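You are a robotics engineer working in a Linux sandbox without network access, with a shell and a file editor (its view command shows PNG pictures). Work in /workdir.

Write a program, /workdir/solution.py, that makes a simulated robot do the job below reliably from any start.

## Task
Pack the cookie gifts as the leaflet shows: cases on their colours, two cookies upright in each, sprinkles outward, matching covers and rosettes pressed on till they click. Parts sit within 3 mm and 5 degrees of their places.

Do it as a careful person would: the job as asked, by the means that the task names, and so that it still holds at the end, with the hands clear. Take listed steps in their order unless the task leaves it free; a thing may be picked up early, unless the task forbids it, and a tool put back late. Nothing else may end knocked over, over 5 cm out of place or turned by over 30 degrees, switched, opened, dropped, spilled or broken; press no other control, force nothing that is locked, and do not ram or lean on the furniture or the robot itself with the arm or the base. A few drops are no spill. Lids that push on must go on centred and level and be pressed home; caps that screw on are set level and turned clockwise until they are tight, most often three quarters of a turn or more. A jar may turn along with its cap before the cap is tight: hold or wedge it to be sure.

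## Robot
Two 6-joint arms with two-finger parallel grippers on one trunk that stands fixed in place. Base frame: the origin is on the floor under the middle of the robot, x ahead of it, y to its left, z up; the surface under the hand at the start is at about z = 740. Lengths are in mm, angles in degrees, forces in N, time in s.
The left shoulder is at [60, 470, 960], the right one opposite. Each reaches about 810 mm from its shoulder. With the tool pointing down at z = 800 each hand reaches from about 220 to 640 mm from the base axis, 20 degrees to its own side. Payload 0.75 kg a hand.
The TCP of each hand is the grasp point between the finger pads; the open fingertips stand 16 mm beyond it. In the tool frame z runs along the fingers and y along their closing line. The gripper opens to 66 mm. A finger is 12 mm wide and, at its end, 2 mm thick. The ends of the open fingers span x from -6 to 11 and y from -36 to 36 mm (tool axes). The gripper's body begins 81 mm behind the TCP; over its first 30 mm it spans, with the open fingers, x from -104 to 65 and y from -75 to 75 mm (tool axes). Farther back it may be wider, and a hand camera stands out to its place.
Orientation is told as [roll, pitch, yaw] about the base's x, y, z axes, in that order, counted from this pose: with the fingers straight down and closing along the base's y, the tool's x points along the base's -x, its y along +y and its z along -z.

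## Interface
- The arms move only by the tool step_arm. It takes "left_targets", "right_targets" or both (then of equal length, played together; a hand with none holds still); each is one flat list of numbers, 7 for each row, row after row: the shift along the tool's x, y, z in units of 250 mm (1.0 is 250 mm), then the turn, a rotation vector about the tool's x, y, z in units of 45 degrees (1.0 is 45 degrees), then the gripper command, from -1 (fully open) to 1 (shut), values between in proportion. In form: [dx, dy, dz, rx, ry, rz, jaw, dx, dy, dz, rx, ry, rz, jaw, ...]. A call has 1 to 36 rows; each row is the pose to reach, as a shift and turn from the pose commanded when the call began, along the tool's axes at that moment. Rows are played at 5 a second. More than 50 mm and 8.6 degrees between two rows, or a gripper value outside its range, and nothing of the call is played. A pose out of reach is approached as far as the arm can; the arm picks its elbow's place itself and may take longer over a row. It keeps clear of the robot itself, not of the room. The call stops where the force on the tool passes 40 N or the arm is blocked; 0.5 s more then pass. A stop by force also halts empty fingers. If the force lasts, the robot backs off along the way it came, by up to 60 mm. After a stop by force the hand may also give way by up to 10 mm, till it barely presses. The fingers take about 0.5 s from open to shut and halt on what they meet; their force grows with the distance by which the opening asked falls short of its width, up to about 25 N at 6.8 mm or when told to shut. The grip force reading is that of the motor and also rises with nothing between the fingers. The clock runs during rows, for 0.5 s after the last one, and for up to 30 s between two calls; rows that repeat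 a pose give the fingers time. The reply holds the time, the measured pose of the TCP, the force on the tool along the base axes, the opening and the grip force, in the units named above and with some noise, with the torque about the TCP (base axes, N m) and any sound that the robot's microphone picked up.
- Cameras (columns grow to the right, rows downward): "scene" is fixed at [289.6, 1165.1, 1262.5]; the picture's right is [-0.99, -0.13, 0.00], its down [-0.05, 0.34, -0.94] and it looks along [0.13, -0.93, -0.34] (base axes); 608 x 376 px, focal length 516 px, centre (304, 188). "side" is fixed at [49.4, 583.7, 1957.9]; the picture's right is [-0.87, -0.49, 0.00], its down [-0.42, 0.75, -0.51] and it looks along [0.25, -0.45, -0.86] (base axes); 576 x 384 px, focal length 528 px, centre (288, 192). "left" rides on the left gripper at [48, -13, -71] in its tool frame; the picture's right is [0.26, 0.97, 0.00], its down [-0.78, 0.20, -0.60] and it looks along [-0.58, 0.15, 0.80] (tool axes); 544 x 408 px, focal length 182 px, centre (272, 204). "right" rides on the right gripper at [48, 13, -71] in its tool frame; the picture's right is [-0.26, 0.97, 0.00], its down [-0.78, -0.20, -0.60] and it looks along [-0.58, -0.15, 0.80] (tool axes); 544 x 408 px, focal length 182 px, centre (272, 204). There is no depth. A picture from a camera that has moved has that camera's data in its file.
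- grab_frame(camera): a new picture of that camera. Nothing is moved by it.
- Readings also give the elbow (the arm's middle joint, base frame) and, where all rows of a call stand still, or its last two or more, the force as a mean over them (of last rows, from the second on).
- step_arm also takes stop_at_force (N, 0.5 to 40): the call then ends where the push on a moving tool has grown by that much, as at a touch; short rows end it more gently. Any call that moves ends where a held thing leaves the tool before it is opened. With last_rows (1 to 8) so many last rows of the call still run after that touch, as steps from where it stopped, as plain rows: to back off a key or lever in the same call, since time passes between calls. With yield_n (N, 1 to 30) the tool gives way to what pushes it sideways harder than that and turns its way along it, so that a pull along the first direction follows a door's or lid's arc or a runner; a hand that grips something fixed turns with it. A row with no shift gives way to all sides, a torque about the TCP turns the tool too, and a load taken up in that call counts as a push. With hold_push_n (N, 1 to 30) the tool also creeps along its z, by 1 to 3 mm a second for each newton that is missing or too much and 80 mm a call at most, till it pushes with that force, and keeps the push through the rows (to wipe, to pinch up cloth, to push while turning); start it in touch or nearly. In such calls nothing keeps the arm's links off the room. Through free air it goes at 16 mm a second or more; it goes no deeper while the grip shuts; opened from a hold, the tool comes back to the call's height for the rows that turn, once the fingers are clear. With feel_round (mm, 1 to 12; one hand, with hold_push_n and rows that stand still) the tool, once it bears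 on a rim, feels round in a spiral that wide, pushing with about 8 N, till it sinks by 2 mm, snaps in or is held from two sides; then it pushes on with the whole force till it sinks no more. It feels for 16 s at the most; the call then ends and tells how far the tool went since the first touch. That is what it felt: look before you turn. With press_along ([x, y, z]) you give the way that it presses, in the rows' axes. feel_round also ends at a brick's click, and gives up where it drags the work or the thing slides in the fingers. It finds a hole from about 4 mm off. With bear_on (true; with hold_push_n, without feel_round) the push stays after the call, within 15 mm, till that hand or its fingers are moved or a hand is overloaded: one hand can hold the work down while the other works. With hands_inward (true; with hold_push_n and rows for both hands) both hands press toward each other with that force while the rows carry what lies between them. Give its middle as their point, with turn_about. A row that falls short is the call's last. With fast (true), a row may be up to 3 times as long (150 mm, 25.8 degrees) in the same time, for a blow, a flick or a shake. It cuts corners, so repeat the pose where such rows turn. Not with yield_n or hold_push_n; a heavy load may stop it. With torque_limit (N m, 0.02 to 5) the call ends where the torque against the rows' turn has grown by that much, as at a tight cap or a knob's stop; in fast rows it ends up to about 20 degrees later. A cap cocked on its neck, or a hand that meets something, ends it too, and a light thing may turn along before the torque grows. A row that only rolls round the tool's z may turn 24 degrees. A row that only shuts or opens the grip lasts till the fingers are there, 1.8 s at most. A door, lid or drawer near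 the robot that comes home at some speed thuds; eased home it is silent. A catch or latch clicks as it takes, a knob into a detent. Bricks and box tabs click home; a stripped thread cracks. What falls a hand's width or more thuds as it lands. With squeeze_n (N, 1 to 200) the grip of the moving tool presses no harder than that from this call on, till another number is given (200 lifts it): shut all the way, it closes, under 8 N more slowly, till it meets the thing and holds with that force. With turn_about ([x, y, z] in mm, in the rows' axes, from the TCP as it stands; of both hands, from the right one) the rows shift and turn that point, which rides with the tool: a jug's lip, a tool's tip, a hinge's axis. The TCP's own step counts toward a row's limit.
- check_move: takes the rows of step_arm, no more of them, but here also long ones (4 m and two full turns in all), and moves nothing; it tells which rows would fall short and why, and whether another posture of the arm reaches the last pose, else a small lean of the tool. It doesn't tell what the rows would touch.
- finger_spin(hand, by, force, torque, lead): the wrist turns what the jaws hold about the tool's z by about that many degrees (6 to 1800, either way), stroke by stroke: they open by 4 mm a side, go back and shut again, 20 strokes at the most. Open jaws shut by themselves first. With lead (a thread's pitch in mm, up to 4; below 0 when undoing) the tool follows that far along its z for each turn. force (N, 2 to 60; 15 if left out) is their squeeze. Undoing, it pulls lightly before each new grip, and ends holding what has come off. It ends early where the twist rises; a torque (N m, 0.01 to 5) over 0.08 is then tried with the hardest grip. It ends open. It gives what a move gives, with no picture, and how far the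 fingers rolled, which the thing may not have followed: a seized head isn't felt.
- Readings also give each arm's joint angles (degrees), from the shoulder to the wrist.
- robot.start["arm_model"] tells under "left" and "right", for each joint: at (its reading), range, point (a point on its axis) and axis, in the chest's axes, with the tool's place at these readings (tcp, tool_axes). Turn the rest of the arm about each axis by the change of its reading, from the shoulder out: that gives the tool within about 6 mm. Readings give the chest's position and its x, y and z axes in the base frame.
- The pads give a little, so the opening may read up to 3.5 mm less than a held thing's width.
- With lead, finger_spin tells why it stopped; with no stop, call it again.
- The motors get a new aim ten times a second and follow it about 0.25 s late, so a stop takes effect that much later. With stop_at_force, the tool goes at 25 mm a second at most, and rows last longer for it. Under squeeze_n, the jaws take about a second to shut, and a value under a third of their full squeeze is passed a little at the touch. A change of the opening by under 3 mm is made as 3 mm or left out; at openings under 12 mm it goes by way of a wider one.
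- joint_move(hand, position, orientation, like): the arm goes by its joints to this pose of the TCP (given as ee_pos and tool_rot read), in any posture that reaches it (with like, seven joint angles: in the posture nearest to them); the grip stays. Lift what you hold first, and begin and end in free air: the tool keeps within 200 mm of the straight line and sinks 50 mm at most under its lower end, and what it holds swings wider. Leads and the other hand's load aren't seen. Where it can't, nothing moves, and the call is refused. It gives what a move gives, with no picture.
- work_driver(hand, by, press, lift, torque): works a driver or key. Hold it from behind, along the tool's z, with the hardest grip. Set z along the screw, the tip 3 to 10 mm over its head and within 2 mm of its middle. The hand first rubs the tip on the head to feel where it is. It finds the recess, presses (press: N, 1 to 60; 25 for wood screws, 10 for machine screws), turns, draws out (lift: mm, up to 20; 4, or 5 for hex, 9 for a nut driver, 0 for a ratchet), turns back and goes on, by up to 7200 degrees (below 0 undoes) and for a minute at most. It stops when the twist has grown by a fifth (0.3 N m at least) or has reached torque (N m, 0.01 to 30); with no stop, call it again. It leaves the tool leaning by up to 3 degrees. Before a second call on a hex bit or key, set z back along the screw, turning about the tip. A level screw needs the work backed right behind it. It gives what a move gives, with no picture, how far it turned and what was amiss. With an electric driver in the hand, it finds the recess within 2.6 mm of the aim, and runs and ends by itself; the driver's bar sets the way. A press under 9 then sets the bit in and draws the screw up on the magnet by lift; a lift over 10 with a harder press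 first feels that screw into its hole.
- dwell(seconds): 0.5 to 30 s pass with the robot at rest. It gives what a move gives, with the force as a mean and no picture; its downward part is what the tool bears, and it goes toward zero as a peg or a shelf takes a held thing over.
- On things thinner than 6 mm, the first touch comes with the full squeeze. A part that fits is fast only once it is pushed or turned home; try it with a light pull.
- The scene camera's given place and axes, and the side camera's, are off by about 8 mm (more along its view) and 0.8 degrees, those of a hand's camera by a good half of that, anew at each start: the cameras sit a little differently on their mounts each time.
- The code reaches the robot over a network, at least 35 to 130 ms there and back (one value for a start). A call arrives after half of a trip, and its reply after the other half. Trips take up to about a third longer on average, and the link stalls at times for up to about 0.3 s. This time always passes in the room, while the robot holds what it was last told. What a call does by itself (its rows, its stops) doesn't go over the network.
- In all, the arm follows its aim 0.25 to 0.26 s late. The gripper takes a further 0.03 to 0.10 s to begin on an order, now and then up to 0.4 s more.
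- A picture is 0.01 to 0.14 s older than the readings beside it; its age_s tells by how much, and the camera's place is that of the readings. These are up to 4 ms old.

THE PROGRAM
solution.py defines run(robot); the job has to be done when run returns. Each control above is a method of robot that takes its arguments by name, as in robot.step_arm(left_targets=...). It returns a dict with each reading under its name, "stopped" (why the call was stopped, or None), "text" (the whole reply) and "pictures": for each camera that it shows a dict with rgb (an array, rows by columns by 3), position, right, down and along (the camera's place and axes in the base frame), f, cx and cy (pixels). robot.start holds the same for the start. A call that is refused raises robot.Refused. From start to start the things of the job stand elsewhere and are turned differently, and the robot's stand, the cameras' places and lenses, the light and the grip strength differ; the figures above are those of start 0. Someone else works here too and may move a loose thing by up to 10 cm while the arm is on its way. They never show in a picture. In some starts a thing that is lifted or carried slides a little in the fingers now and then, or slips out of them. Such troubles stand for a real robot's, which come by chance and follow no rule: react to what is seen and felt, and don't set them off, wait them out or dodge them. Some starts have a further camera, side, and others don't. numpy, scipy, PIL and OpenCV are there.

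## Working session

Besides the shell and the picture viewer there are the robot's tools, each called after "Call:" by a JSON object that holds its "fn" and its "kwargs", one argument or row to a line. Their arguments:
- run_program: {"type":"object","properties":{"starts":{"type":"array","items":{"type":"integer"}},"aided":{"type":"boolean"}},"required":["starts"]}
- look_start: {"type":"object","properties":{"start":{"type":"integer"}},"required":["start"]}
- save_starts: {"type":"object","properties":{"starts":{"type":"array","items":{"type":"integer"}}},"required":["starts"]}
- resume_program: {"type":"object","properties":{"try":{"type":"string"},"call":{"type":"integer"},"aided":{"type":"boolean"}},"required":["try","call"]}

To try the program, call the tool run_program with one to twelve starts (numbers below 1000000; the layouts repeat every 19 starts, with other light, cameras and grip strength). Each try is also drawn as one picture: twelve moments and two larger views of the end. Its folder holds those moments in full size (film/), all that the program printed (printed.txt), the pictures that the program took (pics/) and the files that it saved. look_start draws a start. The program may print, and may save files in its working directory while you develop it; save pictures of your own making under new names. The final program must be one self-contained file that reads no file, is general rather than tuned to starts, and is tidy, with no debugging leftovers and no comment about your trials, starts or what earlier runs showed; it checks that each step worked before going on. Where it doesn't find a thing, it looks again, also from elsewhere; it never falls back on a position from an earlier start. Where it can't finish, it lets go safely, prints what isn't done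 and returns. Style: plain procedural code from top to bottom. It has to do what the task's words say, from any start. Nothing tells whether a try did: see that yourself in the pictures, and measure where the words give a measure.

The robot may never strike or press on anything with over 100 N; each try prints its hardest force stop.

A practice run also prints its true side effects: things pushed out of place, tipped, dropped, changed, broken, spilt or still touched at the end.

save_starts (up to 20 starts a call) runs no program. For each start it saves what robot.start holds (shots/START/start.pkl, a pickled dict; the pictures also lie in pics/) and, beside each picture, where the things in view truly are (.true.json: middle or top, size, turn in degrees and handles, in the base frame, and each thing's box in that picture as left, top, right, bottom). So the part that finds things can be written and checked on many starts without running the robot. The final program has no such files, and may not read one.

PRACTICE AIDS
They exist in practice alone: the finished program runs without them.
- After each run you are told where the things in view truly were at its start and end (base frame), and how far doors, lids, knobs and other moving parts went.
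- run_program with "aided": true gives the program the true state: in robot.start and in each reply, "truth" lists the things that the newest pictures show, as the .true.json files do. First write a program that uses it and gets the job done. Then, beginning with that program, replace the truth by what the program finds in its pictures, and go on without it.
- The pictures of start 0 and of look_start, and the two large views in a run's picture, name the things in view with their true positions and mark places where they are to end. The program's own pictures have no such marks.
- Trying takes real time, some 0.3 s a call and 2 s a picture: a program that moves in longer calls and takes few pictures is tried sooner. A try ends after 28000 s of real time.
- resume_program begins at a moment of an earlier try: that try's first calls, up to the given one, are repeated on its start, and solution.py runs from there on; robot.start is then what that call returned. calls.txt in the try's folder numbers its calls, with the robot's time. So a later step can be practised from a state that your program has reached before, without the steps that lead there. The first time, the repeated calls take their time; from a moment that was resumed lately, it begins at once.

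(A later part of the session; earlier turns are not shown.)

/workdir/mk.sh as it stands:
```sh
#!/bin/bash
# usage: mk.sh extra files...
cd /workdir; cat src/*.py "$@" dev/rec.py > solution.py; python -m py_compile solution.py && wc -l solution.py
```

```bash
cd /workdir && cat src/j_*.py; cat dev/rec.py; cat tmp/ev.sh tmp/h1.py sy.sh
```

```text
# ---------------------------------------------------------------- drawing the stand within reach of both hands

def crowding(route, thing):
    """By how much the stand, along this route, comes nearer to a thing than is safe."""
    body = box_points((-145, -42, 5), (145, 42, 15), 24)
    safe = min(18, distance_to(carry(route[0], body), [thing]) - 3)
    return max(safe - distance_to(np.concatenate([carry(T, body) for T in route]), [thing]), 0)


def in_the_way(route):
    return [t for t in of_kind(*LOOSE) if not t["base"] and crowding(route, t) > 0]


def stand_route(goal, slack):
    """Poses along which the stand slides to the goal (x, y, yaw), past the racks and past as much else as may be."""
    stand, routes = THINGS["stand"], []
    start = np.r_[stand["pose"][:2, 3], yaw_of(stand["pose"])]
    end = np.r_[goal[:2], start[2] + wrap(goal[2] - start[2])]
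    if norm((end - start)[:2]) < slack[0] and abs(end[2] - start[2]) < slack[1]:
        return []
    for along, aside, turned in itertools.product((0, 0.5, 1), (0, -45, 45, -90, 90), (0, 0.5, 1)):
        corner = start + (end - start) * (along, 0, turned) + (0, aside, 0)
        legs = [np.linspace(a, b, int(norm((b - a) * (1, 1, 2.5)) / 15) + 2)
                for a, b in ((start, corner), (corner, end))]
        route = [level(x, y, BOARD_Z, yaw) for x, y, yaw in np.concatenate([legs[0], legs[1][1:]])]
        cost = len(route) + 10 * sum(crowding(route, t) for t in of_kind("rack"))
        routes.append((cost + 15 * len(in_the_way(route)), len(routes), route))
    return min(routes)[2]


def handles():
    """Where the stand can be held, as (thing, grasp): by a wall between its empty pockets, else by a gift."""
    stand = THINGS["stand"]
    gifts = [t for t in family(stand) if t["kind"] == "cover"] or [t for t in family(stand) if t["kind"] == "case"]
    if gifts:
        return [(gift, grasp) for gift in gifts for _, grasp in true_grasps(gift["kind"])]
    return [(stand, grasp_at(GRIP_Z["stand"], turn, lean, x=x))
            for x, turn, lean in itertools.product((-46, 46), (-90, 90), range(-30, 31, 5))]


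def slide_stand(route):
    """Slides the stand along the route, as far as one hand can."""
    stand, ways = THINGS["stand"], []
    for hand, (handle, grasp) in itertools.product(HANDS, handles()):
        hold = inv(stand["pose"]) @ handle["pose"] @ grasp
        costs = np.array([effort(hand, T @ hold) for T in route] + [np.inf])
        count = int(np.argmax(costs > 18))
        cost = 180 - tilt_of(grasp) + 0.2 * abs(hold[0, 3]) + costs[:count].max(initial=0) - 100 * count
        ways.append((cost, len(ways), hand, handle, grasp, hold, count))
    for _, _, hand, handle, grasp, hold, count in sorted(ways):
        if count > 1 and all(room_for_body(T @ hold) > 8 for T in route[:count]):
            say('SLIDE', hand, handle['name'], 'lean %.0f' % (180 - tilt_of(grasp)), count, len(route))  #dbg
            if not grip(hand, handle, grasp):
                raise Trouble(f"the fingers missed the {handle['name']}")
            stand.update(held=inv(tool_pose(hand)) @ stand["pose"], hand=hand)
            path = [shift(z=stand["pose"][2, 3] - BOARD_Z - 2) @ T @ inv(stand["held"]) for T in route[1:count]]
            move(hand, *path, stride=20, free=False)
            move(hand, shift(*(path[-1] - tool_pose(hand))[:2, 3]) @ path[-1], stride=20, free=False)
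            say('slid', untwist(inv(route[count - 1]) @ tool_pose(hand) @ stand['held']).round(1)); truth(handle, stand)  #dbg
            return leave_on_board(hand, stand, RELEASE[handle["kind"]])
    raise Trouble("the stand is out of reach")


def move_stand(goal, slack):
    """Slides the stand to within slack (mm, degrees) of the goal, after taking aside what lies in its way."""
    for _ in range(12):
        route = stand_route(goal, slack)
        if not route:
            return
        blocking = in_the_way(route)
        say('ROUTE', len(route), [t['name'] for t in blocking])  #dbg
        if blocking:
            thing = min(blocking, key=lambda t: t["pose"][0, 3])
            sites = sites_for("case", thing["colour"]) if thing["kind"] == "case" else []
            with counted(thing):
                fetch(thing, [route[-1] @ seat for _, seat in sites], [dict(THINGS["stand"], pose=T) for T in route])
        else:
            slide_stand(route)
    raise Trouble("the stand does not come along")


def bring_stand():
    """Draws the stand to the middle of the board's front, where both hands reach all pockets."""
    yaw = yaw_of(THINGS["stand"]["pose"])
    move_stand(np.array([THINGS["board"]["pose"][0, 3] - BOARD_SIZE[0] / 2 + 50, 0, yaw + wrap(90 - yaw, 180)]), (22, 9))


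# ---------------------------------------------------------------- the job

PARTS = ("case", "cookie", "cookie", "cover", "rosette")    # of each gift, in the leaflet's order
GIFT_ORDER = ("pink", "teal", "red")                        # the middle gift is packed last


def gift(colour):
    """The parts of this gift that are in place."""
    return [t for case in of_kind("case") if case["colour"] == colour and case["base"] for t in family(case)]


def sites_for(kind, colour):
    """The sites (base, seat) for a part of this gift."""
    if kind == "case":
        return [(THINGS["stand"], level(POCKET_X[colour], 0, POCKET_FLOOR, turn)) for turn in (0, 180)]
    case = THINGS[colour + " case"]
    if kind == "cookie":
        return vacant_slots(case)
    if kind == "cover":
        return [(case, level(0, 0, CASE_LEDGE, turn)) for turn in (0, 180)]
    return [(THINGS[colour + " cover"], level(0, 0, COVER_TOP, turn)) for turn in range(0, 360, 45)]


def spares(kind, colour):
    return [t for t in of_kind(kind) if t["colour"] in (None, colour) and root_of(t)["kind"] != "stand"]


def choose(kind, colour, sites):
    """The part to take next: one that has come to lie on something, else the one that is easiest to place."""
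    targets = [base["pose"] @ seat for base, seat in sites]

    def cost(thing):
        stray = not thing["base"] and thing["pose"][2, 3] > BOARD_Z + 3
        stock = len(family(root_of(thing))) if colour == GIFT_ORDER[-1] else 0
        return min(plan_placing(thing, thing["pose"], targets)[0], 200) - 30 * stock - 200 * stray + 80 * thing["tries"]

    if not spares(kind, colour):
        raise Trouble(f"there is no {kind} for the {colour} gift")
    return min(spares(kind, colour), key=cost)


def stand_up(disc):
    """Stands a fallen cookie in any slot that a slanting hand reaches, from where it can be taken by its faces."""
    lose(disc)
    find_lost()
    if disc["kind"] == "disc":
        sites = vacant_slots(*of_kind("rack"), *(case for case in of_kind("case") if case["base"]))
        deliver(disc, [(base, seat @ spin(z=turn) @ inv(LYING)) for base, seat in sites for turn in (0, 180)])
        lose(disc)
        find_lost()


def pack(colour, count):
    """Sees to it that a gift has more than count parts."""
    if len(gift(colour)) > count:
        return
    bring_stand()
    kind = PARTS[count]
    sites = sites_for(kind, colour)
    if kind == "cookie":
        sites = [min(sites, key=lambda site: (site[0]["pose"] @ site[1])[0, 3])]    # far slots suit fallen cookies
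        for disc in of_kind("disc")[:1]:
            if disc["tries"] < 2 or not spares(kind, colour):
                with counted(disc):
                    stand_up(disc)
    thing = choose(kind, colour, sites)
    with counted(thing):
        if kind == "cookie":
            find_sprinkles("left" if thing["pose"][1, 3] > 0 else "right", thing)
        deliver(thing, sites)


def persist(step, *arguments):
    """Carries out a step, with new tries when it goes wrong. Tells whether it got done."""
    for _ in range(7):
        try:
            for hand in HANDS if ROBOT["upset"] else ():
                free_hand(hand)
            find_lost()
            ROBOT["upset"] = False
            step(*arguments)
            return True
        except (Trouble, ROBOT["link"].Refused) as trouble:
            ROBOT["upset"] = True
            print(f"Trouble: {trouble}.")
            say('TROUBLE', trouble, ROBOT['heard'])  #dbg
    return False


def look_round():
    """Calibrates the robot and finds the things of the job."""
    THINGS.clear()
    views = survey()
    calibrate(views)
    find_all(views)
    if "stand" not in THINGS:
        raise Trouble("the job needs the stand")


def pack_all():
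    """Packs the gifts part by part, takes up once more what was left undone, and slides the stand back."""
    stand = THINGS["stand"]
    home = np.r_[stand["pose"][:2, 3], yaw_of(stand["pose"])]
    for _, count, colour in itertools.product(range(2), range(len(PARTS)), GIFT_ORDER):
        if len(gift(colour)) == count:
            say('=====', 3 * count + GIFT_ORDER.index(colour), PARTS[count], colour); snap(3 * count + GIFT_ORDER.index(colour))  #dbg
            persist(pack, colour, count)
    say('===== 15'); snap(15)  #dbg
    if not persist(move_stand, home, (30, 18)):
        print("Not done: the stand is not back at its place.")


def run(robot):
    start_arms(robot)
    if persist(look_round):
        pack_all()
    for hand in HANDS:
        persist(park, hand)
    for colour in COLOURS:
        lacking = PARTS[len(gift(colour)):]
        print(f"Not done: the {colour} gift lacks its {', '.join(lacking)}." if lacking else f"The {colour} gift is packed.")


# ======== development wrapper
import pickle as _pk, copy as _cp, time as _tm, builtins as _bi, traceback as _tb
_LOG=[]; _SNAP={}; _TXT=[]
def say(*a): _TXT.append('[%d] '%len(_LOG)+' '.join(str(x) for x in a))
class _Rec:
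    def __init__(s,r): s._r=r; s.start=r.start; s.Refused=r.Refused
    def __getattr__(s,n):
        def f(**kw):
            try: r=getattr(s._r,n)(**kw)
            except s.Refused as e:
                _LOG.append((n,kw,{'refused':str(e)})); raise
            d={k:v for k,v in r.items() if k!='pictures'}; d['pictures']={c:{k:v for k,v in p.items() if k!='rgb'} for c,p in r.get('pictures',{}).items()}
            _LOG.append((n,kw,d))
            if 'truth' in r: ROBOT['truth']=r['truth']
            return r
        return f
def snap(tag):
    _SNAP[len(_LOG)]=(tag,_pk.dumps({k:globals()[k] for k in STATE_NAMES if k in globals()}))
STATE_NAMES=['ARM','THINGS','WORK']
_main=run; _FITS=[]; _look=look; _best=best_fit
def look(h): v=_look(h); v['n']=len(_LOG); v['width']=ARM[h]['width']; return v
def best_fit(views,thing,starts,*a,**k):
    f=_best(views,thing,starts,*a,**k); v=views[-1]
    if len(views)==1 and 'pose' in f: _FITS.append(dict(n=v['n'],name=thing['name'],kind=thing['kind'],colour=thing['colour'],held='held' in thing,base=thing['base'],pose=f['pose'],start=thing['pose'],score=f['score'],
        view=dict(hand=v['hand'],q=v['q'],width=v['width'],camera=view_camera(v),tool=view_tool(v),gain=ARM[v['hand']]['gain']),things={t['name']:(t['pose'],t['base']) for t in THINGS.values()}))
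    return f
def reshape(t): t['shape']=globals()[t['kind']+'_shape'](*([t['colour']] if t['colour'] else []))
def run(robot):
    np.set_printoptions(precision=2,suppress=True,linewidth=200)
    ROBOT['truth']=robot.start.get('truth')
    try: _main(_Rec(robot))
    except Exception: print(_tb.format_exc()[-400:])
    finally:
        st={k:v for k,v in robot.start.items() if k!='pictures'}; st['pictures']={c:{k:v for k,v in p.items() if k!='rgb'} for c,p in robot.start.get('pictures',{}).items()}
        _pk.dump(dict(start=st,log=_LOG,snap=_SNAP,fits=_FITS),open('log.pkl','wb')); open('say.txt','w').write('\n'.join(_TXT)+'\n')
def truth(thing, base):
    if not ROBOT.get('truth'): return
    def one(t):
        ts=[u for u in ROBOT['truth'] if t['kind'] in u['name'].split()[-1] and (t['colour'] or '') in u['name']]
        return min(ts,key=lambda u:norm(np.array(u['centre'][:2])-t['pose'][:2,3])) if ts else None
    a,b=one(thing),one(base)
    if a and b: say('     true', carry(inv(level(*b['centre'],b['yaw'])),a['centre']).round(1), 'yaw %.1f tilt %s'%(wrap(a['yaw']-b['yaw'],180),a['tilt']))
#!/bin/bash
# ev.sh run [from] [n]
grep -n '=====\|TROUBLE\|DROP \|FOUND\|FETCH\|SHOVE\|shoved\|fallen\|DELIVER\|BAD\|PLACED\|NOT HOME\|CAUGHT\|SHORT' /workdir/runs/$1/say.txt | sed 's/  */ /g;s/\[ /[/g;s/ \]/]/g' | cut -c1-${W:-125} | awk -F: -v a=${2:-0} '$1>=a' | head -${3:-200}
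import pickle,sys,glob
for r in sys.argv[1:]:
    D=pickle.load(open(f'/workdir/runs/{r}/log.pkl','rb'))
    print(r,[(k,str(x[2].get('heard') or '')+' '+str(x[2].get('stopped') or '')[:50]) for k,x in enumerate(D['log'],1) if (x[2].get('heard') and x[2].get('heard')!='snap') or x[2].get('stopped')], 'snaps',sum(x[2].get('heard')=='snap' for x in D['log']))
#!/bin/bash
# sy.sh run [from] [to]
sed -n "${2:-1},${3:-9999}p" /workdir/runs/$1/say.txt | sed 's/  */ /g;s/\[ /[/g;s/ \]/]/g;s/ None//;s/ \[\]$//;s/\.0,/,/g;s/\.0\]/]/g' | cut -c1-${W:-170}
```

```bash
cd /workdir && ./mk.sh
```

```text
2105 solution.py
```

Call:
{"fn": "run_program", "kwargs": {
  "starts": [57,58,59,60,61,62,63,64]
}}

```text
start 57: the program ran to its end; ended at 950 s after 639 calls; force stops 0; side effects: none; picture: runs/035_start57/film.png
truly, at the start (base frame, mm): gift display stand middle [485.0, -20.0, 758.0], turned -90.0 degrees; pink cookie case middle [310.0, -136.0, 760.0], turned 87.0 degrees; gift cookie middle [459.0, 210.0, 780.0], turned -90.0 degrees; gift cookie middle [459.0, -250.0, 780.0], turned -90.0 degrees; red cookie case middle [583.0, -55.0, 760.0], turned -116.0 degrees; gift cookie middle [495.0, 210.0, 780.0], turned -90.0 degrees; gift cookie middle [495.0, -250.0, 780.0], turned -90.0 degrees; teal cookie case middle [387.0, 66.0, 760.0], turned -29.0 degrees; gift cookie middle [531.0, 210.0, 780.0], turned -90.0 degrees; gift cookie middle [531.0, -250.0, 780.0], turned -90.0 degrees; pink striped cover middle [592.0, -382.0, 774.0], turned -45.0 degrees; gold rosette middle [628.0, 270.0, 755.0], turned -71.0 degrees; red striped cover middle [345.0, -309.0, 774.0], turned -42.0 degrees; gold rosette middle [334.0, 349.0, 755.0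], turned 25.0 degrees; teal striped cover middle [317.0, -407.0, 774.0], turned -73.0 degrees; gold rosette middle [377.0, 269.0, 755.0], turned 8.0 degrees
truly, at the end (base frame, mm): gift display stand middle [480.0, -17.0, 758.0], turned -86.0 degrees; pink cookie case middle [474.0, 75.0, 772.0], turned 94.0 degrees; gift cookie middle [460.0, 73.0, 791.0], turned -86.0 degrees; gift cookie middle [473.0, -111.0, 791.0], turned -86.0 degrees; red cookie case middle [480.0, -18.0, 772.0], turned -86.0 degrees; gift cookie middle [466.0, -19.0, 791.0], turned -86.0 degrees; gift cookie middle [494.0, -17.0, 791.0], turned 94.0 degrees; teal cookie case middle [487.0, -109.0, 772.0], turned -86.0 degrees; gift cookie middle [487.0, 77.0, 791.0], turned 94.0 degrees; gift cookie middle [500.0, -108.0, 791.0], turned 93.0 degrees; pink striped cover middle [474.0, 75.0, 803.0], turned 95.0 degrees; gold rosette middle [487.0, -109.0, 832.0], turned -117.0 degrees; red striped cover middle [480.0, -18.0, 803.0], turned -86.0 degrees; gold rosette middle [480.0, -18.0, 832.0], turned 3.0 degrees; teal striped cover middle [487.0, -109.0, 803.0], turned -87.0 degrees; gold rosette middle [474.0, 75.0, 832.0], turned 4.0 degrees
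Trouble: stopped in row 5 (left hand): the held thing left the tool; the commanded pose is now the measured one.
Trouble: the rosette 1 sits askew in the fingers.
The pink gift is packed.
The red gift is packed.
The teal gift is packed.

start 58: the program ran to its end; ended at 1059 s after 695 calls; force stops 0; side effects: none; picture: runs/035_start58/film.png
truly, at the start (base frame, mm): gift display stand middle [544.0, 103.0, 758.0], turned 114.0 degrees; pink cookie case middle [307.0, -10.0, 760.0], turned 78.0 degrees; gift cookie middle [459.0, 310.0, 780.0], turned -90.0 degrees; gift cookie middle [459.0, -150.0, 780.0], turned -90.0 degrees; red cookie case middle [356.0, 209.0, 760.0], turned -170.0 degrees; gift cookie middle [495.0, 310.0, 780.0], turned -90.0 degrees; gift cookie middle [495.0, -150.0, 780.0], turned -90.0 degrees; teal cookie case middle [379.0, 107.0, 760.0], turned 125.0 degrees; gift cookie middle [531.0, 310.0, 780.0], turned -90.0 degrees; gift cookie middle [531.0, -150.0, 780.0], turned -90.0 degrees; pink striped cover middle [448.0, -349.0, 774.0], turned 90.0 degrees; gold rosette middle [348.0, 350.0, 755.0], turned -16.0 degrees; red striped cover middle [603.0, -236.0, 774.0], turned -16.0 degrees; gold rosette middle [646.0, 468.0, 752.0], turned -41.0 degrees; teal striped cover middle [322.0, -337.0, 774.0], turned 40.0 degrees; gold rosette middle [626.0, 346.0, 755.0], turned 20.0 degrees
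truly, at the end (base frame, mm): gift display stand middle [539.0, 98.0, 758.0], turned 111.0 degrees; pink cookie case middle [571.0, 11.0, 772.0], turned 111.0 degrees; gift cookie middle [499.0, 180.0, 790.0], turned -69.0 degrees; gift cookie middle [557.0, 8.0, 791.0], turned -70.0 degrees; red cookie case middle [539.0, 97.0, 772.0], turned 111.0 degrees; gift cookie middle [550.0, 102.0, 791.0], turned 111.0 degrees; gift cookie middle [527.0, 92.0, 791.0], turned -69.0 degrees; teal cookie case middle [507.0, 185.0, 772.0], turned 111.0 degrees; gift cookie middle [520.0, 187.0, 791.0], turned 111.0 degrees; gift cookie middle [582.0, 18.0, 791.0], turned 111.0 degrees; pink striped cover middle [571.0, 11.0, 803.0], turned 111.0 degrees; gold rosette middle [507.0, 185.0, 832.0], turned -38.0 degrees; red striped cover middle [539.0, 97.0, 803.0], turned 111.0 degrees; gold rosette middle [539.0, 97.0, 832.0], turned -69.0 degrees; teal striped cover middle [507.0, 185.0, 803.0], turned -69.0 degrees; gold rosette middle [571.0, 11.0, 832.0], turned -24.0 degrees
Trouble: a pose is out of reach.
Trouble: the teal case has moved.
Trouble: the teal case has moved.
The pink gift is packed.
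The red gift is packed.
The teal gift is packed.

start 59: the program ran to its end; ended at 880 s after 581 calls; force stops 0; side effects: none; picture: runs/035_start59/film.png
truly, at the start (base frame, mm): gift display stand middle [482.0, -92.0, 758.0], turned -89.0 degrees; pink cookie case middle [316.0, -189.0, 760.0], turned -121.0 degrees; gift cookie middle [453.0, 137.0, 780.0], turned -89.0 degrees; gift cookie middle [460.0, -323.0, 780.0], turned -89.0 degrees; red cookie case middle [581.0, -12.0, 760.0], turned -91.0 degrees; gift cookie middle [489.0, 138.0, 780.0], turned -89.0 degrees; gift cookie middle [496.0, -322.0, 780.0], turned -89.0 degrees; teal cookie case middle [330.0, -83.0, 760.0], turned 104.0 degrees; gift cookie middle [525.0, 138.0, 780.0], turned -89.0 degrees; gift cookie middle [532.0, -322.0, 780.0], turned -89.0 degrees; pink striped cover middle [486.0, -549.0, 771.0], turned 87.0 degrees; gold rosette middle [495.0, 233.0, 755.0], turned 5.0 degrees; red striped cover middle [656.0, -437.0, 772.0], turned -170.0 degrees; gold rosette middle [507.0, 296.0, 755.0], turned 96.0 degrees; teal striped cover middle [344.0, -413.0, 774.0], turned 62.0 degrees; gold rosette middle [299.0, 292.0, 755.0], turned 21.0 degrees
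truly, at the end (base frame, mm): gift display stand middle [479.0, -81.0, 758.0], turned -87.0 degrees; pink cookie case middle [473.0, 10.0, 772.0], turned 93.0 degrees; gift cookie middle [459.0, 9.0, 791.0], turned -87.0 degrees; gift cookie middle [473.0, -175.0, 791.0], turned -87.0 degrees; red cookie case middle [480.0, -80.0, 772.0], turned -87.0 degrees; gift cookie middle [466.0, -82.0, 791.0], turned -87.0 degrees; gift cookie middle [493.0, -81.0, 791.0], turned 93.0 degrees; teal cookie case middle [485.0, -173.0, 772.0], turned 93.0 degrees; gift cookie middle [486.0, 11.0, 791.0], turned 93.0 degrees; gift cookie middle [500.0, -173.0, 791.0], turned 93.0 degrees; pink striped cover middle [473.0, 10.0, 803.0], turned 94.0 degrees; gold rosette middle [480.0, -80.0, 832.0], turned -47.0 degrees; red striped cover middle [480.0, -80.0, 803.0], turned -87.0 degrees; gold rosette middle [485.0, -173.0, 832.0], turned 49.0 degrees; teal striped cover middle [485.0, -173.0, 803.0], turned 94.0 degrees; gold rosette middle [473.0, 10.0, 832.0], turned 3.0 degrees
The pink gift is packed.
The red gift is packed.
The teal gift is packed.

start 60: the program ran to its end; ended at 1059 s after 762 calls; force stops 0; side effects: none; picture: runs/035_start60/film.png
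truly, at the start (base frame, mm): gift display stand middle [485.0, -70.0, 758.0], turned -90.0 degrees; pink cookie case middle [342.0, -288.0, 760.0], turned -97.0 degrees; gift cookie middle [459.0, 160.0, 780.0], turned -90.0 degrees; gift cookie middle [459.0, -300.0, 780.0], turned -90.0 degrees; red cookie case middle [595.0, -21.0, 760.0], turned -31.0 degrees; gift cookie middle [495.0, 160.0, 780.0], turned -90.0 degrees; gift cookie middle [495.0, -300.0, 780.0], turned -90.0 degrees; teal cookie case middle [322.0, 154.0, 760.0], turned 51.0 degrees; gift cookie middle [531.0, 160.0, 780.0], turned -90.0 degrees; gift cookie middle [531.0, -300.0, 780.0], turned -90.0 degrees; pink striped cover middle [425.0, -535.0, 770.0], turned -95.0 degrees; gold rosette middle [612.0, 265.0, 755.0], turned -2.0 degrees; red striped cover middle [648.0, -362.0, 772.0], turned -117.0 degrees; gold rosette middle [682.0, 210.0, 747.0], turned -115.0 degrees; teal striped cover middle [329.0, -439.0, 774.0], turned 81.0 degrees; gold rosette middle [324.0, 238.0, 755.0], turned 112.0 degrees
truly, at the end (base frame, mm): gift display stand middle [486.0, -69.0, 758.0], turned -87.0 degrees; pink cookie case middle [481.0, 24.0, 772.0], turned -87.0 degrees; gift cookie middle [467.0, 21.0, 791.0], turned -88.0 degrees; gift cookie middle [476.0, -159.0, 790.0], turned -87.0 degrees; red cookie case middle [487.0, -69.0, 772.0], turned -87.0 degrees; gift cookie middle [473.0, -71.0, 790.0], turned -88.0 degrees; gift cookie middle [501.0, -68.0, 791.0], turned 93.0 degrees; teal cookie case middle [489.0, -160.0, 772.0], turned 92.0 degrees; gift cookie middle [494.0, 22.0, 791.0], turned 93.0 degrees; gift cookie middle [504.0, -157.0, 790.0], turned 92.0 degrees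; pink striped cover middle [481.0, 24.0, 803.0], turned -87.0 degrees; gold rosette middle [489.0, -160.0, 832.0], turned -44.0 degrees; red striped cover middle [487.0, -69.0, 803.0], turned -86.0 degrees; gold rosette middle [487.0, -69.0, 832.0], turned -177.0 degrees; teal striped cover middle [489.0, -160.0, 803.0], turned 92.0 degrees; gold rosette middle [481.0, 24.0, 832.0], turned 92.0 degrees
Trouble: the teal cover does not click.
The pink gift is packed.
The red gift is packed.
The teal gift is packed.

start 61: the program ran to its end; ended at 959 s after 670 calls; force stops 0; side effects: none; picture: runs/035_start61/film.png
truly, at the start (base frame, mm): gift display stand middle [533.0, 63.0, 758.0], turned 83.0 degrees; pink cookie case middle [335.0, -3.0, 760.0], turned 89.0 degrees; gift cookie middle [459.0, 310.0, 780.0], turned -90.0 degrees; gift cookie middle [459.0, -150.0, 780.0], turned -90.0 degrees; red cookie case middle [384.0, 261.0, 760.0], turned 133.0 degrees; gift cookie middle [495.0, 310.0, 780.0], turned -90.0 degrees; gift cookie middle [495.0, -150.0, 780.0], turned -90.0 degrees; teal cookie case middle [388.0, 127.0, 760.0], turned 35.0 degrees; gift cookie middle [531.0, 310.0, 780.0], turned -90.0 degrees; gift cookie middle [531.0, -150.0, 780.0], turned -90.0 degrees; pink striped cover middle [322.0, -342.0, 774.0], turned 88.0 degrees; gold rosette middle [297.0, 346.0, 755.0], turned 0.0 degrees; red striped cover middle [665.0, -307.0, 771.0], turned 120.0 degrees; gold rosette middle [630.0, 444.0, 755.0], turned -159.0 degrees; teal striped cover middle [386.0, -246.0, 774.0], turned 113.0 degrees; gold rosette middle [444.0, 432.0, 755.0], turned -164.0 degrees
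truly, at the end (base frame, mm): gift display stand middle [520.0, 54.0, 758.0], turned 78.0 degrees; pink cookie case middle [501.0, -37.0, 772.0], turned 78.0 degrees; gift cookie middle [531.0, 48.0, 791.0], turned 78.0 degrees; gift cookie middle [486.0, -35.0, 791.0], turned -101.0 degrees; red cookie case middle [519.0, 53.0, 772.0], turned 78.0 degrees; gift cookie middle [525.0, 147.0, 791.0], turned -101.0 degrees; gift cookie middle [511.0, 53.0, 790.0], turned -102.0 degrees; teal cookie case middle [539.0, 145.0, 772.0], turned -101.0 degrees; gift cookie middle [553.0, 142.0, 791.0], turned 80.0 degrees; gift cookie middle [513.0, -38.0, 791.0], turned 79.0 degrees; pink striped cover middle [501.0, -37.0, 803.0], turned 79.0 degrees; gold rosette middle [519.0, 53.0, 832.0], turned -57.0 degrees; red striped cover middle [519.0, 53.0, 803.0], turned 78.0 degrees; gold rosette middle [501.0, -37.0, 832.0], turned 124.0 degrees; teal striped cover middle [539.0, 145.0, 803.0], turned 79.0 degrees; gold rosette middle [539.0, 145.0, 832.0], turned 124.0 degrees
Trouble: stopped in row 5 (left hand): the held thing left the tool; the commanded pose is now the measured one.
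Trouble: the fingers missed the red cover.
Trouble: the rosette 2 has moved.
The pink gift is packed.
The red gift is packed.
The teal gift is packed.

start 62: the program ran to its end; ended at 846 s after 604 calls; force stops 0; side effects: none; picture: runs/035_start62/film.png
truly, at the start (base frame, mm): gift display stand middle [485.0, -20.0, 758.0], turned -90.0 degrees; pink cookie case middle [582.0, -57.0, 760.0], turned -13.0 degrees; gift cookie middle [459.0, 210.0, 780.0], turned -90.0 degrees; gift cookie middle [459.0, -250.0, 780.0], turned -90.0 degrees; red cookie case middle [349.0, 219.0, 760.0], turned 129.0 degrees; gift cookie middle [495.0, 210.0, 780.0], turned -90.0 degrees; gift cookie middle [495.0, -250.0, 780.0], turned -90.0 degrees; teal cookie case middle [387.0, -47.0, 760.0], turned 38.0 degrees; gift cookie middle [531.0, 210.0, 780.0], turned -90.0 degrees; gift cookie middle [531.0, -250.0, 780.0], turned -90.0 degrees; pink striped cover middle [473.0, -476.0, 770.0], turned 179.0 degrees; gold rosette middle [631.0, 325.0, 755.0], turned 133.0 degrees; red striped cover middle [667.0, -284.0, 770.0], turned -80.0 degrees; gold rosette middle [484.0, 310.0, 755.0], turned -113.0 degrees; teal striped cover middle [306.0, -362.0, 774.0], turned 97.0 degrees; gold rosette middle [645.0, 262.0, 752.0], turned -161.0 degrees
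truly, at the end (base frame, mm): gift display stand middle [483.0, -19.0, 758.0], turned -86.0 degrees; pink cookie case middle [476.0, 71.0, 772.0], turned 94.0 degrees; gift cookie middle [463.0, 71.0, 791.0], turned -87.0 degrees; gift cookie middle [477.0, -113.0, 791.0], turned -86.0 degrees; red cookie case middle [482.0, -19.0, 772.0], turned 94.0 degrees; gift cookie middle [469.0, -20.0, 791.0], turned -87.0 degrees; gift cookie middle [496.0, -18.0, 791.0], turned 93.0 degrees; teal cookie case middle [489.0, -112.0, 772.0], turned 93.0 degrees; gift cookie middle [489.0, 73.0, 791.0], turned 94.0 degrees; gift cookie middle [504.0, -110.0, 791.0], turned 93.0 degrees; pink striped cover middle [476.0, 71.0, 803.0], turned 94.0 degrees; gold rosette middle [489.0, -112.0, 832.0], turned 94.0 degrees; red striped cover middle [482.0, -19.0, 803.0], turned -87.0 degrees; gold rosette middle [476.0, 71.0, 832.0], turned -132.0 degrees; teal striped cover middle [489.0, -112.0, 803.0], turned 94.0 degrees; gold rosette middle [482.0, -19.0, 832.0], turned 138.0 degrees
The pink gift is packed.
The red gift is packed.
The teal gift is packed.

start 63: the program ran to its end; ended at 992 s after 670 calls; force stops 0; side effects: none; picture: runs/035_start63/film.png
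truly, at the start (base frame, mm): gift display stand middle [491.0, -22.0, 758.0], turned -89.0 degrees; pink cookie case middle [351.0, -278.0, 760.0], turned 77.0 degrees; gift cookie middle [460.0, 208.0, 780.0], turned -89.0 degrees; gift cookie middle [470.0, -252.0, 780.0], turned -89.0 degrees; red cookie case middle [333.0, 218.0, 760.0], turned 43.0 degrees; gift cookie middle [496.0, 208.0, 780.0], turned -89.0 degrees; gift cookie middle [506.0, -252.0, 780.0], turned -89.0 degrees; teal cookie case middle [594.0, 76.0, 760.0], turned 69.0 degrees; gift cookie middle [532.0, 209.0, 780.0], turned -89.0 degrees; gift cookie middle [542.0, -251.0, 780.0], turned -89.0 degrees; pink striped cover middle [379.0, -374.0, 774.0], turned -82.0 degrees; gold rosette middle [352.0, 318.0, 755.0], turned 29.0 degrees; red striped cover middle [627.0, -295.0, 774.0], turned 154.0 degrees; gold rosette middle [609.0, 249.0, 755.0], turned -157.0 degrees; teal striped cover middle [349.0, -479.0, 770.0], turned 174.0 degrees; gold rosette middle [626.0, 337.0, 755.0], turned -45.0 degrees
truly, at the end (base frame, mm): gift display stand middle [485.0, -17.0, 758.0], turned -85.0 degrees; pink cookie case middle [477.0, 75.0, 772.0], turned 95.0 degrees; gift cookie middle [465.0, 72.0, 790.0], turned -85.0 degrees; gift cookie middle [480.0, -110.0, 791.0], turned -85.0 degrees; red cookie case middle [485.0, -17.0, 772.0], turned 95.0 degrees; gift cookie middle [471.0, -18.0, 791.0], turned -84.0 degrees; gift cookie middle [497.0, -15.0, 791.0], turned 96.0 degrees; teal cookie case middle [494.0, -109.0, 772.0], turned 95.0 degrees; gift cookie middle [491.0, 77.0, 791.0], turned 95.0 degrees; gift cookie middle [507.0, -107.0, 791.0], turned 95.0 degrees; pink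 striped cover middle [477.0, 75.0, 803.0], turned -85.0 degrees; gold rosette middle [477.0, 75.0, 832.0], turned 5.0 degrees; red striped cover middle [485.0, -17.0, 803.0], turned -84.0 degrees; gold rosette middle [485.0, -17.0, 832.0], turned -174.0 degrees; teal striped cover middle [494.0, -109.0, 803.0], turned -85.0 degrees; gold rosette middle [494.0, -109.0, 832.0], turned -85.0 degrees
Trouble: the pink case has moved.
Trouble: the red cover does not click.
The pink gift is packed.
The red gift is packed.
The teal gift is packed.

start 64: the program ran to its end; ended at 1006 s after 665 calls; force stops 0; side effects: none; picture: runs/035_start64/film.png
truly, at the start (base frame, mm): gift display stand middle [485.0, 85.0, 758.0], turned -91.0 degrees; pink cookie case middle [323.0, -157.0, 760.0], turned -103.0 degrees; gift cookie middle [463.0, 315.0, 780.0], turned -91.0 degrees; gift cookie middle [454.0, -145.0, 780.0], turned -91.0 degrees; red cookie case middle [318.0, 248.0, 760.0], turned 63.0 degrees; gift cookie middle [499.0, 314.0, 780.0], turned -91.0 degrees; gift cookie middle [490.0, -145.0, 780.0], turned -91.0 degrees; teal cookie case middle [349.0, 97.0, 760.0], turned 60.0 degrees; gift cookie middle [535.0, 314.0, 780.0], turned -91.0 degrees; gift cookie middle [526.0, -146.0, 780.0], turned -91.0 degrees; pink striped cover middle [469.0, -342.0, 774.0], turned -92.0 degrees; gold rosette middle [373.0, 451.0, 755.0], turned 46.0 degrees; red striped cover middle [618.0, -265.0, 774.0], turned -102.0 degrees; gold rosette middle [385.0, 345.0, 755.0], turned -153.0 degrees; teal striped cover middle [328.0, -314.0, 774.0], turned 94.0 degrees; gold rosette middle [582.0, 430.0, 755.0], turned -55.0 degrees
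truly, at the end (base frame, mm): gift display stand middle [486.0, 80.0, 758.0], turned -93.0 degrees; pink cookie case middle [489.0, 171.0, 772.0], turned -92.0 degrees; gift cookie middle [481.0, 171.0, 790.0], turned -93.0 degrees; gift cookie middle [466.0, -12.0, 791.0], turned -93.0 degrees; red cookie case middle [487.0, 81.0, 772.0], turned 87.0 degrees; gift cookie middle [500.0, 79.0, 791.0], turned 88.0 degrees; gift cookie middle [473.0, 80.0, 791.0], turned -92.0 degrees; teal cookie case middle [481.0, -11.0, 772.0], turned 87.0 degrees; gift cookie middle [502.0, 170.0, 791.0], turned 88.0 degrees; gift cookie middle [494.0, -11.0, 791.0], turned 88.0 degrees; pink striped cover middle [489.0, 171.0, 803.0], turned -92.0 degrees; gold rosette middle [487.0, 81.0, 832.0], turned -3.0 degrees; red striped cover middle [487.0, 81.0, 803.0], turned -92.0 degrees; gold rosette middle [489.0, 171.0, 832.0], turned 177.0 degrees; teal striped cover middle [481.0, -11.0, 803.0], turned 87.0 degrees; gold rosette middle [481.0, -11.0, 832.0], turned -153.0 degrees
Trouble: the pink cover does not click.
Trouble: the pink cover sits askew in the fingers.
The pink gift is packed.
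The red gift is packed.
The teal gift is packed.
```

```bash
cd /workdir && ls runs/035_start64 runs/035_start64/film | head -60; ls runs/035_start64/pics | tail -5; python tmp/h1.py 035_start{57,58,59,60,61,62,63,64}
```

```text
runs/035_start64:
calls.txt
film
film.png
log.pkl
pics
printed.txt
say.txt
solution.py

runs/035_start64/film:
00_0s.png
01_39s.png
02_90s.png
03_116s.png
04_170s.png
05_241s.png
06_344s.png
07_473s.png
08_657s.png
09_771s.png
10_902s.png
11_1006s.png
705_left.png
707_left.json
707_left.png
716_left.json
716_left.png
035_start57 [(477, ' stopped in row 5 (left hand): the held thing left ')] snaps 6
035_start58 [] snaps 6
035_start59 [] snaps 6
035_start60 [] snaps 6
035_start61 [(216, ' stopped in row 5 (left hand): the held thing left ')] snaps 6
035_start62 [] snaps 6
035_start63 [] snaps 6
035_start64 [] snaps 6
```

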